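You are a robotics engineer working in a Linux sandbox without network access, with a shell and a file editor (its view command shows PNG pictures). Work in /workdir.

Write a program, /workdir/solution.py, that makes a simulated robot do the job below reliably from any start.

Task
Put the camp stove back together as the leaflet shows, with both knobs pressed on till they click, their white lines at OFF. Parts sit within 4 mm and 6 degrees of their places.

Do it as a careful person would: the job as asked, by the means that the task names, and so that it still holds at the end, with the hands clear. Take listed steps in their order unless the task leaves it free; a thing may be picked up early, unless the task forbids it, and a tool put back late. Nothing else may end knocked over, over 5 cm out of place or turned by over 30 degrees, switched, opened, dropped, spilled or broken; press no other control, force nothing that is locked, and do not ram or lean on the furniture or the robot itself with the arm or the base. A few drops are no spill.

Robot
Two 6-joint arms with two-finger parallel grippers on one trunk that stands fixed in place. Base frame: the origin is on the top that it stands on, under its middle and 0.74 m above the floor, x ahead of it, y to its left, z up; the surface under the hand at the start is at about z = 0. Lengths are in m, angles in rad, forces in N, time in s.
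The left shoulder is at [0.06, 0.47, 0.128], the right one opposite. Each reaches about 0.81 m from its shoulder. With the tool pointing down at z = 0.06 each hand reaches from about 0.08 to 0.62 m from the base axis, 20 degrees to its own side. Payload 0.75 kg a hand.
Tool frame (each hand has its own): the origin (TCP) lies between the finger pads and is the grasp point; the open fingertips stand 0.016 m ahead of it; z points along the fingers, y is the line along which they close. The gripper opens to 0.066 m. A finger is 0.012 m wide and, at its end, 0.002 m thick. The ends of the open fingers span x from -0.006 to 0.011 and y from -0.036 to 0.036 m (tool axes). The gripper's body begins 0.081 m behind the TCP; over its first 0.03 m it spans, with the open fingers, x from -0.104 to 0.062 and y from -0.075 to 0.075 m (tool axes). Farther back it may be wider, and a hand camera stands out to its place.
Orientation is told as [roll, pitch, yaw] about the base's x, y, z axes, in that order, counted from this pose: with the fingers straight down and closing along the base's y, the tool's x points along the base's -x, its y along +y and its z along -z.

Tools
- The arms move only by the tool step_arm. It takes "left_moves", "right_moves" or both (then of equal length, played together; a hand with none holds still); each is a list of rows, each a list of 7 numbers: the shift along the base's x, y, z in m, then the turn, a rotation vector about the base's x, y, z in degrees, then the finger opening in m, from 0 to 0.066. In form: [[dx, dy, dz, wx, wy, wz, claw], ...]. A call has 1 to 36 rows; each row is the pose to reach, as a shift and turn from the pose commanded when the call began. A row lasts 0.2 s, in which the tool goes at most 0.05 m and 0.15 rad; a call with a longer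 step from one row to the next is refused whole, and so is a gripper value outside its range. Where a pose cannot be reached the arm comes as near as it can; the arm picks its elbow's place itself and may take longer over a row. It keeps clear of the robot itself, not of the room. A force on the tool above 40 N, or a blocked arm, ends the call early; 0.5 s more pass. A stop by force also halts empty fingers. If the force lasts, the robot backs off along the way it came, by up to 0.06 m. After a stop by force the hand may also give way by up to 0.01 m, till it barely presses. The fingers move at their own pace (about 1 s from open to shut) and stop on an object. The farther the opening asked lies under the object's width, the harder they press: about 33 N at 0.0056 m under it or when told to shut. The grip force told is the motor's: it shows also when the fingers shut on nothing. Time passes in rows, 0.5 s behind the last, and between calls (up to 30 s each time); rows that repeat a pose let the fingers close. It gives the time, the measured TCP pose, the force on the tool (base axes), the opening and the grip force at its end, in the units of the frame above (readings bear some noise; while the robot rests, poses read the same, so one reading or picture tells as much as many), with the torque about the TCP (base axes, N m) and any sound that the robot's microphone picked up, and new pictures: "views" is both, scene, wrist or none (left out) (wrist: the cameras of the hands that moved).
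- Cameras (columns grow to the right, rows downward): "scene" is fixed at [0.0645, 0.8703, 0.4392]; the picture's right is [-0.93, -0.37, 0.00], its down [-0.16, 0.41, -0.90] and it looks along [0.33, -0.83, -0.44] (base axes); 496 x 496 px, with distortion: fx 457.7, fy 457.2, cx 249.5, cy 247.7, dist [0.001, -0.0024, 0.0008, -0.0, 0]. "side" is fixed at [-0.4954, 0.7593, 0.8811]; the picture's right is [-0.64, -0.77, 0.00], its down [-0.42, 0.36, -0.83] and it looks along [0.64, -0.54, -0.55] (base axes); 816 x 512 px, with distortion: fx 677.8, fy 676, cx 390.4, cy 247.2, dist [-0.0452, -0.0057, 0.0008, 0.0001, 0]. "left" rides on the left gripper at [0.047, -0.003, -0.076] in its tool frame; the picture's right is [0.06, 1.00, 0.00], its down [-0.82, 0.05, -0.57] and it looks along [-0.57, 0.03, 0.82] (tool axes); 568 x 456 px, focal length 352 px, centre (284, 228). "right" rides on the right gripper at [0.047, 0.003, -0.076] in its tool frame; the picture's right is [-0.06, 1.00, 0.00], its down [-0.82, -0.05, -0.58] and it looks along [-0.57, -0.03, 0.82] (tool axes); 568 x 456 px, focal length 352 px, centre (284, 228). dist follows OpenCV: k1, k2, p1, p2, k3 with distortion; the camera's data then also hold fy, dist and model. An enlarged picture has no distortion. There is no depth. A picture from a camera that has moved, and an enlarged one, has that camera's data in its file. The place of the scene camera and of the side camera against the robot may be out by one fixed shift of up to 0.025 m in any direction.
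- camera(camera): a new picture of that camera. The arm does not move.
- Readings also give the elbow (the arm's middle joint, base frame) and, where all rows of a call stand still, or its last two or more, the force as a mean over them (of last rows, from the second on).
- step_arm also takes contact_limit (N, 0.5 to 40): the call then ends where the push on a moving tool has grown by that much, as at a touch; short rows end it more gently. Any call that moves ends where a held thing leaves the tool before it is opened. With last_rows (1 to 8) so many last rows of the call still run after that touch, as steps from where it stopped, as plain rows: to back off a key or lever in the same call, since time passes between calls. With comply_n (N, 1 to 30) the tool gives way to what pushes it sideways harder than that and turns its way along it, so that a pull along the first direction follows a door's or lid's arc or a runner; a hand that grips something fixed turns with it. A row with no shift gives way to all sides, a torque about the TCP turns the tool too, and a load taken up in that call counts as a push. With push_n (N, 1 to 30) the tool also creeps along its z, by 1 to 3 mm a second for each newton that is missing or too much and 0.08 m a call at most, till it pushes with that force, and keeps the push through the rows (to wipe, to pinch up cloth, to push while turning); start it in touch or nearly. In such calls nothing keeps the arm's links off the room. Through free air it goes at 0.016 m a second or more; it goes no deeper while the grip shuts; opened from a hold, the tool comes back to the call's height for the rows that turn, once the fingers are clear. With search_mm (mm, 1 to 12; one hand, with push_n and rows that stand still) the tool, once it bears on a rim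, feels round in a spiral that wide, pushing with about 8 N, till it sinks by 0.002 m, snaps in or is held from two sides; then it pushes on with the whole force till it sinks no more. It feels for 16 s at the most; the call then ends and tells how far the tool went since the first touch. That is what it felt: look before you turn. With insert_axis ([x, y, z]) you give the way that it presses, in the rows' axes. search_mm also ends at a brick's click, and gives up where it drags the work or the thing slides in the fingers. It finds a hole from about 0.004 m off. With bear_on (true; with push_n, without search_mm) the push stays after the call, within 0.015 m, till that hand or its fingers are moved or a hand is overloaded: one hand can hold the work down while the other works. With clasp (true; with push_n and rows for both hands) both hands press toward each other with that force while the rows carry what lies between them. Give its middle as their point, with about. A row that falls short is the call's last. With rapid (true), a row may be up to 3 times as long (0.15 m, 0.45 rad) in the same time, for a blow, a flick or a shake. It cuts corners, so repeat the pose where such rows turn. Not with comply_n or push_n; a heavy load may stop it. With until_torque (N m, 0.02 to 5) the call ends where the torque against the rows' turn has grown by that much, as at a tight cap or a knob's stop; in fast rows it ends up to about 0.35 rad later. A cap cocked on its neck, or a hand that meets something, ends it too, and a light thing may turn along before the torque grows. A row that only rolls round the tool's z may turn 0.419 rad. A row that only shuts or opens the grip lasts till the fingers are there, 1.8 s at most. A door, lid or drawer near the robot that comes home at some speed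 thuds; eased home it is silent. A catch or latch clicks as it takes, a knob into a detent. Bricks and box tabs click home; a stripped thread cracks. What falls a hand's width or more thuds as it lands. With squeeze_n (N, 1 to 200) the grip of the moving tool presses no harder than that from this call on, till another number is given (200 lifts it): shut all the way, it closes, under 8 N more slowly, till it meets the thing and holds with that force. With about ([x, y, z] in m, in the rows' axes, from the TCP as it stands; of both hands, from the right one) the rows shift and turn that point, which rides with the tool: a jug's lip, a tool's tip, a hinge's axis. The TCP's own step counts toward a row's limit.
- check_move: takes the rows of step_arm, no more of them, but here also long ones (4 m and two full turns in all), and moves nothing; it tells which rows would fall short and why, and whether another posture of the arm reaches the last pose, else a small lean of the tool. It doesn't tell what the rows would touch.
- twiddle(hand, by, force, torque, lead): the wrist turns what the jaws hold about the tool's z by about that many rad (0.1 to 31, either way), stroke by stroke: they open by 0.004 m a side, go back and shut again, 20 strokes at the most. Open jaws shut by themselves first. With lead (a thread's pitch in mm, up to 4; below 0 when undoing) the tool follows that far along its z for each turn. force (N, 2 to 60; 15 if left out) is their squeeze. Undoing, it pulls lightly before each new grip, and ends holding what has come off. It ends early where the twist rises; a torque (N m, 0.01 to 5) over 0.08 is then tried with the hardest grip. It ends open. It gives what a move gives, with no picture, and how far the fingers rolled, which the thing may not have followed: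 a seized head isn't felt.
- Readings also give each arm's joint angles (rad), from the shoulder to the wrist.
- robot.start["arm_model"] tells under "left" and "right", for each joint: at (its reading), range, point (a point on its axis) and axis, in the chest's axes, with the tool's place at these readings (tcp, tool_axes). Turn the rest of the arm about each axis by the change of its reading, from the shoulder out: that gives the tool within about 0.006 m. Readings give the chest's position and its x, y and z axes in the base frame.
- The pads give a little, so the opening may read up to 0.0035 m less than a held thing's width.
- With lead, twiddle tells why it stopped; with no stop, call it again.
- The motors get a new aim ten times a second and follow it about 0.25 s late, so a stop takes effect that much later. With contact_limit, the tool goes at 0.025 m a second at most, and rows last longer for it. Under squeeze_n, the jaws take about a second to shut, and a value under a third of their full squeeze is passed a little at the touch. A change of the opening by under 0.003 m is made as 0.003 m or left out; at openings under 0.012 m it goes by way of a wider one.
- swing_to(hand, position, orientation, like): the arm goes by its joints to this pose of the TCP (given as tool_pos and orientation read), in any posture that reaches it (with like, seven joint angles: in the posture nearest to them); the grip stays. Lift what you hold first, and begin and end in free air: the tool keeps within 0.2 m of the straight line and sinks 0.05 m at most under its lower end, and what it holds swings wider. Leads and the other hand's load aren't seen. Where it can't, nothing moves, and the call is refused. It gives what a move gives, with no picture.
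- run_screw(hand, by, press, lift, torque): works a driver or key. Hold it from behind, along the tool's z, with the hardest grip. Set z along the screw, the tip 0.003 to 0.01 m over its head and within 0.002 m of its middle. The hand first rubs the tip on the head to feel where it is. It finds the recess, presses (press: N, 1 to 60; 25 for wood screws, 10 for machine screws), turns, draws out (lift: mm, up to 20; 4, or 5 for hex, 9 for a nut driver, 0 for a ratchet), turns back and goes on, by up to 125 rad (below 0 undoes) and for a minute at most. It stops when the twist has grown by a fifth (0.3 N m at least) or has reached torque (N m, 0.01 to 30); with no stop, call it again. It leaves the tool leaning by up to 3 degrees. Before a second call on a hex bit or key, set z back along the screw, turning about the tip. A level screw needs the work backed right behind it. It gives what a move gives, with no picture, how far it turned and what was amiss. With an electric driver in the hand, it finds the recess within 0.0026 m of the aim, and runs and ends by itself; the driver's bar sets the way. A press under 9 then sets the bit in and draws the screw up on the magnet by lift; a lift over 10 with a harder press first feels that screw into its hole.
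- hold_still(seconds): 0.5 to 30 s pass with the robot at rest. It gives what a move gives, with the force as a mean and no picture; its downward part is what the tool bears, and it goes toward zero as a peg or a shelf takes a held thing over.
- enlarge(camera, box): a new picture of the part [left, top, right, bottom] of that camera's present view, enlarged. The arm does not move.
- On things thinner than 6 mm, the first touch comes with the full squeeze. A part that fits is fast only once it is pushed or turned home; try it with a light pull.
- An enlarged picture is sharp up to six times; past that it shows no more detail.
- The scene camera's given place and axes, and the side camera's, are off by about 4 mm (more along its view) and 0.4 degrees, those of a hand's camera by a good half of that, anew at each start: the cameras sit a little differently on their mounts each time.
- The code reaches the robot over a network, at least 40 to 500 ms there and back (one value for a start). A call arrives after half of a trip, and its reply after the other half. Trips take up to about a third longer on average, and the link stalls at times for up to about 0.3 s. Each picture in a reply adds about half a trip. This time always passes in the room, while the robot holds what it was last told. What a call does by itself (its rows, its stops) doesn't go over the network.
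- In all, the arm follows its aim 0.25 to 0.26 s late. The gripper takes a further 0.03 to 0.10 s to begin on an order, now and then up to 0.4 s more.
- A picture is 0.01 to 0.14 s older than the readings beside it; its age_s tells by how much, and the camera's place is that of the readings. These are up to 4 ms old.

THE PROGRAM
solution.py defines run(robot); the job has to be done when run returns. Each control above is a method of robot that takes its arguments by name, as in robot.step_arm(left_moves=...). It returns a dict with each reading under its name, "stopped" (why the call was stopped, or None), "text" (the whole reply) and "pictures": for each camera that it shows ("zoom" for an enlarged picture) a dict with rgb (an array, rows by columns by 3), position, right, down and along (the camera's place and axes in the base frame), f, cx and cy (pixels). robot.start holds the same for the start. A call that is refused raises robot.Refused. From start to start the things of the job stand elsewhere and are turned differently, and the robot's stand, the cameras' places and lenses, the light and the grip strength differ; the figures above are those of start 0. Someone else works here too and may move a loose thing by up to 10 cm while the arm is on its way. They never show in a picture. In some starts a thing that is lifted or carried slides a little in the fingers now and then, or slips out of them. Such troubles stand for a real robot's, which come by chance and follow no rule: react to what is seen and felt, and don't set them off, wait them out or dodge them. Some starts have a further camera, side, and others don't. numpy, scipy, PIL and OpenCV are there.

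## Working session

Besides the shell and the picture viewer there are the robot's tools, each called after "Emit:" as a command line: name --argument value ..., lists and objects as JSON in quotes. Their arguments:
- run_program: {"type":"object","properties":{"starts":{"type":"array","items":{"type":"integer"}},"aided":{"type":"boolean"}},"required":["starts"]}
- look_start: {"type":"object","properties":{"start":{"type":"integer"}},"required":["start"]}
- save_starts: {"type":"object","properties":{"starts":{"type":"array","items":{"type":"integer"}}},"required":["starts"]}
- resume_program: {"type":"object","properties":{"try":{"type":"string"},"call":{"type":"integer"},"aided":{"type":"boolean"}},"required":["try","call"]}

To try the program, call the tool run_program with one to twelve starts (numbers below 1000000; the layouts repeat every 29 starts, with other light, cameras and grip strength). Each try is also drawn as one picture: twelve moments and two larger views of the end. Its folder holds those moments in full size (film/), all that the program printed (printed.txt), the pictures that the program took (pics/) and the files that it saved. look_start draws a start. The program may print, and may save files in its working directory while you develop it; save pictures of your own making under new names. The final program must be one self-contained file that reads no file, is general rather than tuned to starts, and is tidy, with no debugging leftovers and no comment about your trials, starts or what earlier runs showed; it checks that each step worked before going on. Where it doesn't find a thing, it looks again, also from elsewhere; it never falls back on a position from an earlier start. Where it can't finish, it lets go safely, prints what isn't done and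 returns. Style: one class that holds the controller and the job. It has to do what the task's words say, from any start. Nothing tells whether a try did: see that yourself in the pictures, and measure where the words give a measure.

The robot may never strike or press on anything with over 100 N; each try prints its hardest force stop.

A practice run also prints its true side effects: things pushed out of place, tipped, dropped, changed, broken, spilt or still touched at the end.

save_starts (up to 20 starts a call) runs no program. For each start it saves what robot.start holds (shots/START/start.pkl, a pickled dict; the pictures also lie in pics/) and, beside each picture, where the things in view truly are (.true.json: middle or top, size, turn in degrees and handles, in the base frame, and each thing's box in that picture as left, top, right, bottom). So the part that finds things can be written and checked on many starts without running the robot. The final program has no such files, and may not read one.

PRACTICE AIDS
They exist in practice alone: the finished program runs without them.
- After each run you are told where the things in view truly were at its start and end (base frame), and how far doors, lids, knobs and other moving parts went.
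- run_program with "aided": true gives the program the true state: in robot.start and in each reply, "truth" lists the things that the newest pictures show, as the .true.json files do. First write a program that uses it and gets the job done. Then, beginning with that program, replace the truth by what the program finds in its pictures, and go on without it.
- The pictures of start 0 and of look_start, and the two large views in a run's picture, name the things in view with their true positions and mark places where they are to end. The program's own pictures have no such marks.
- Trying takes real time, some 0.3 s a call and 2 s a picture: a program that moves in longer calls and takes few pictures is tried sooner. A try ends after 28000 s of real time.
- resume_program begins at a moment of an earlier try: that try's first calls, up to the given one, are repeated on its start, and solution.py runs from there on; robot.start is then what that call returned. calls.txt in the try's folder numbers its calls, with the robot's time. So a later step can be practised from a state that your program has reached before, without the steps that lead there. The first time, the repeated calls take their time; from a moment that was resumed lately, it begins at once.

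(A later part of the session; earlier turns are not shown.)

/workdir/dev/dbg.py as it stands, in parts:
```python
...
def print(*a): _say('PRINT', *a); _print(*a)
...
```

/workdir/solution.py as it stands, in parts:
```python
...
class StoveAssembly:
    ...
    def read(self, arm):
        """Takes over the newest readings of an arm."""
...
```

View /tmp/a.png

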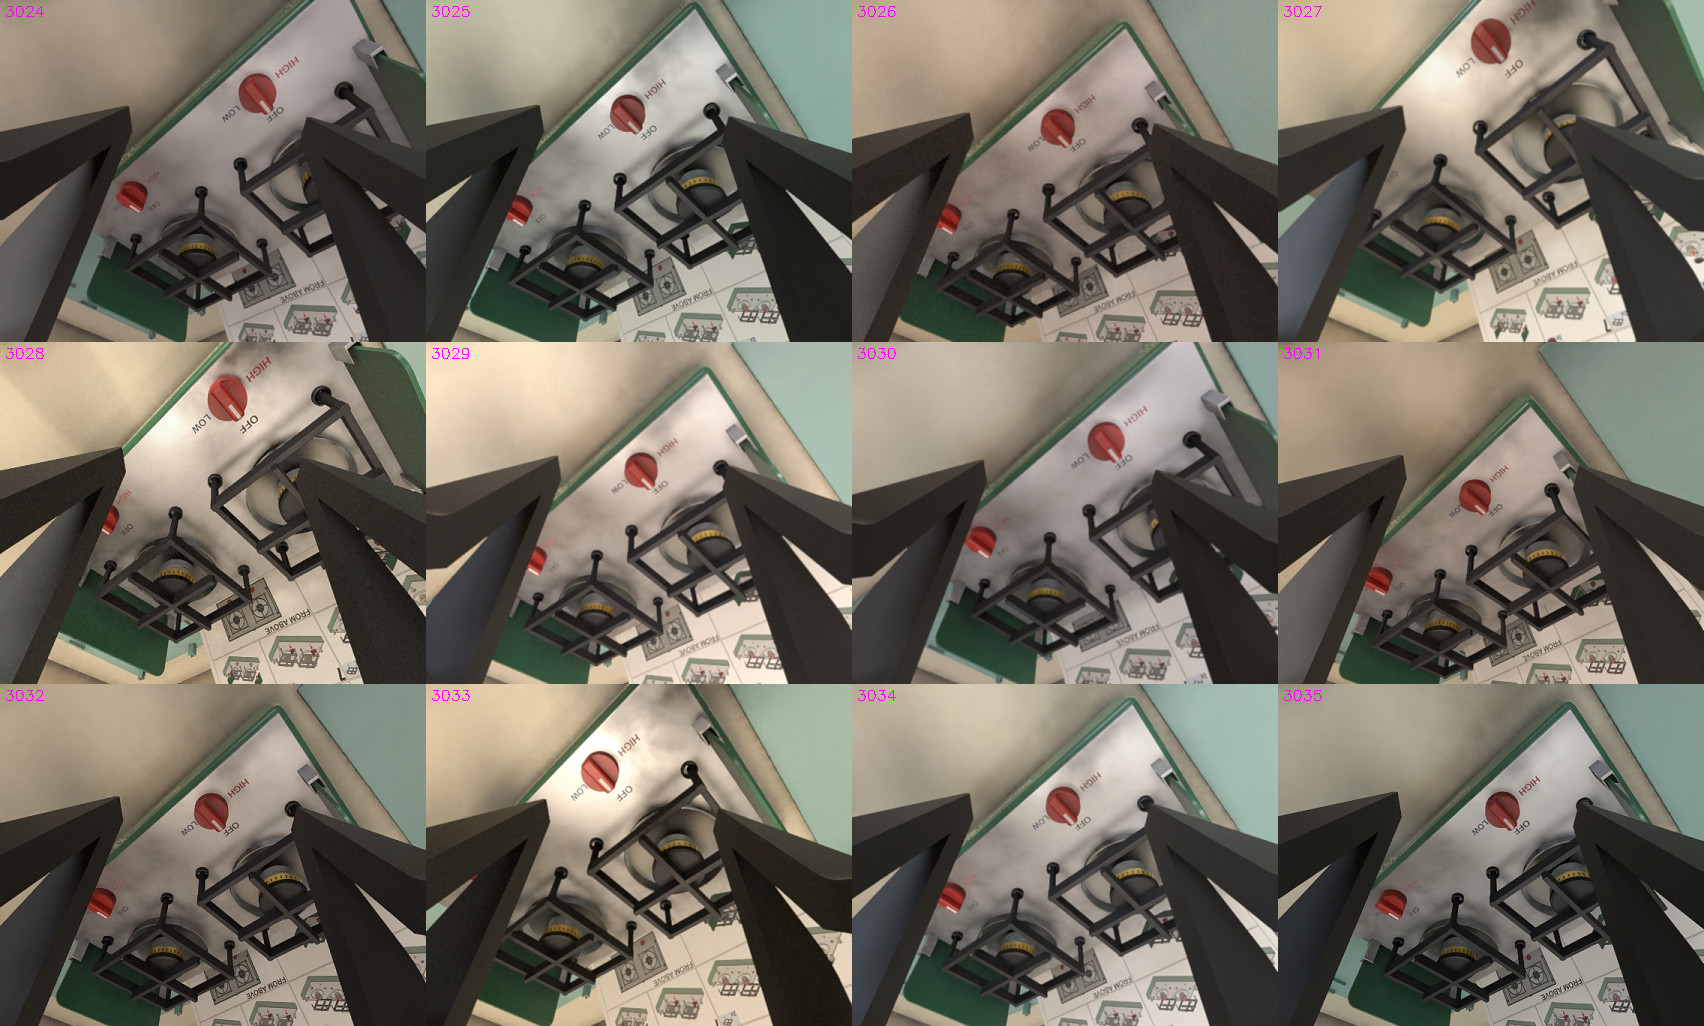

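View /workdir/runs/043_start3024/film.png

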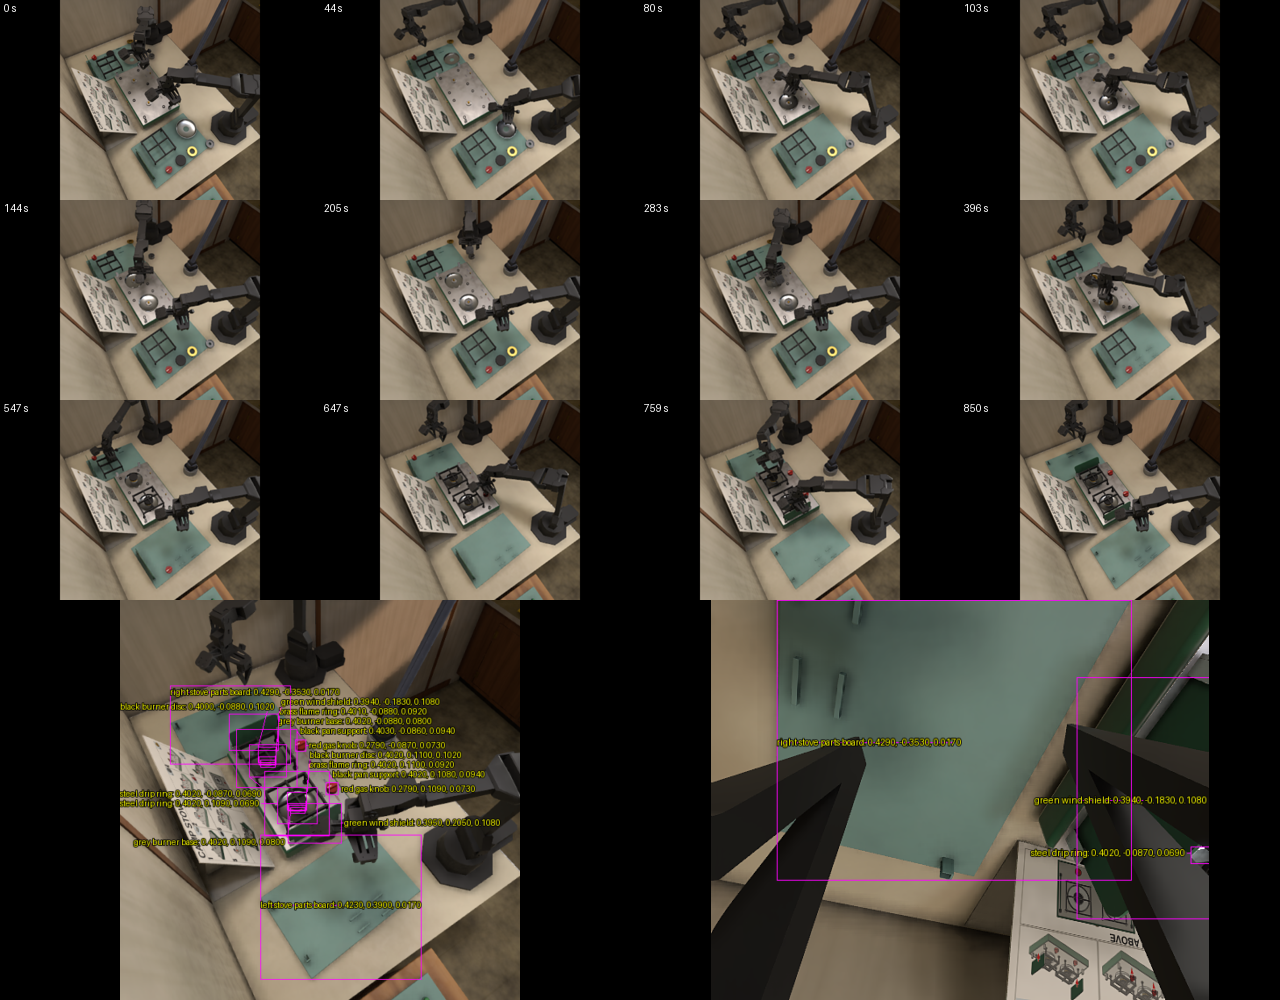

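```bash
cd /workdir && ls -l solution.py && wc -l solution.py && (f=$(find . -name 'solution_v043.py' | head -1); echo "$f"; cmp solution.py "$f" && echo identical) && python3 -c "import ast;t=ast.parse(open('solution.py').read());print([ (type(n).__name__, n.name) for n in t.body if isinstance(n,(ast.ClassDef,)) or (isinstance(n,ast.FunctionDef) and n.name=='run')])" && (grep -nE "open\(|pickle|np\.load|imread|imwrite|\"truth\"|'truth'" solution.py || echo "no file access / truth use")
```

```text
-rw-r--r-- 1 agent agent 84216 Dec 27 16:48 solution.py
1620 solution.py
./solution_v043.py
identical
[('ClassDef', 'Setback'), ('ClassDef', 'StoveAssembly'), ('FunctionDef', 'run')]
no file access / truth use
```

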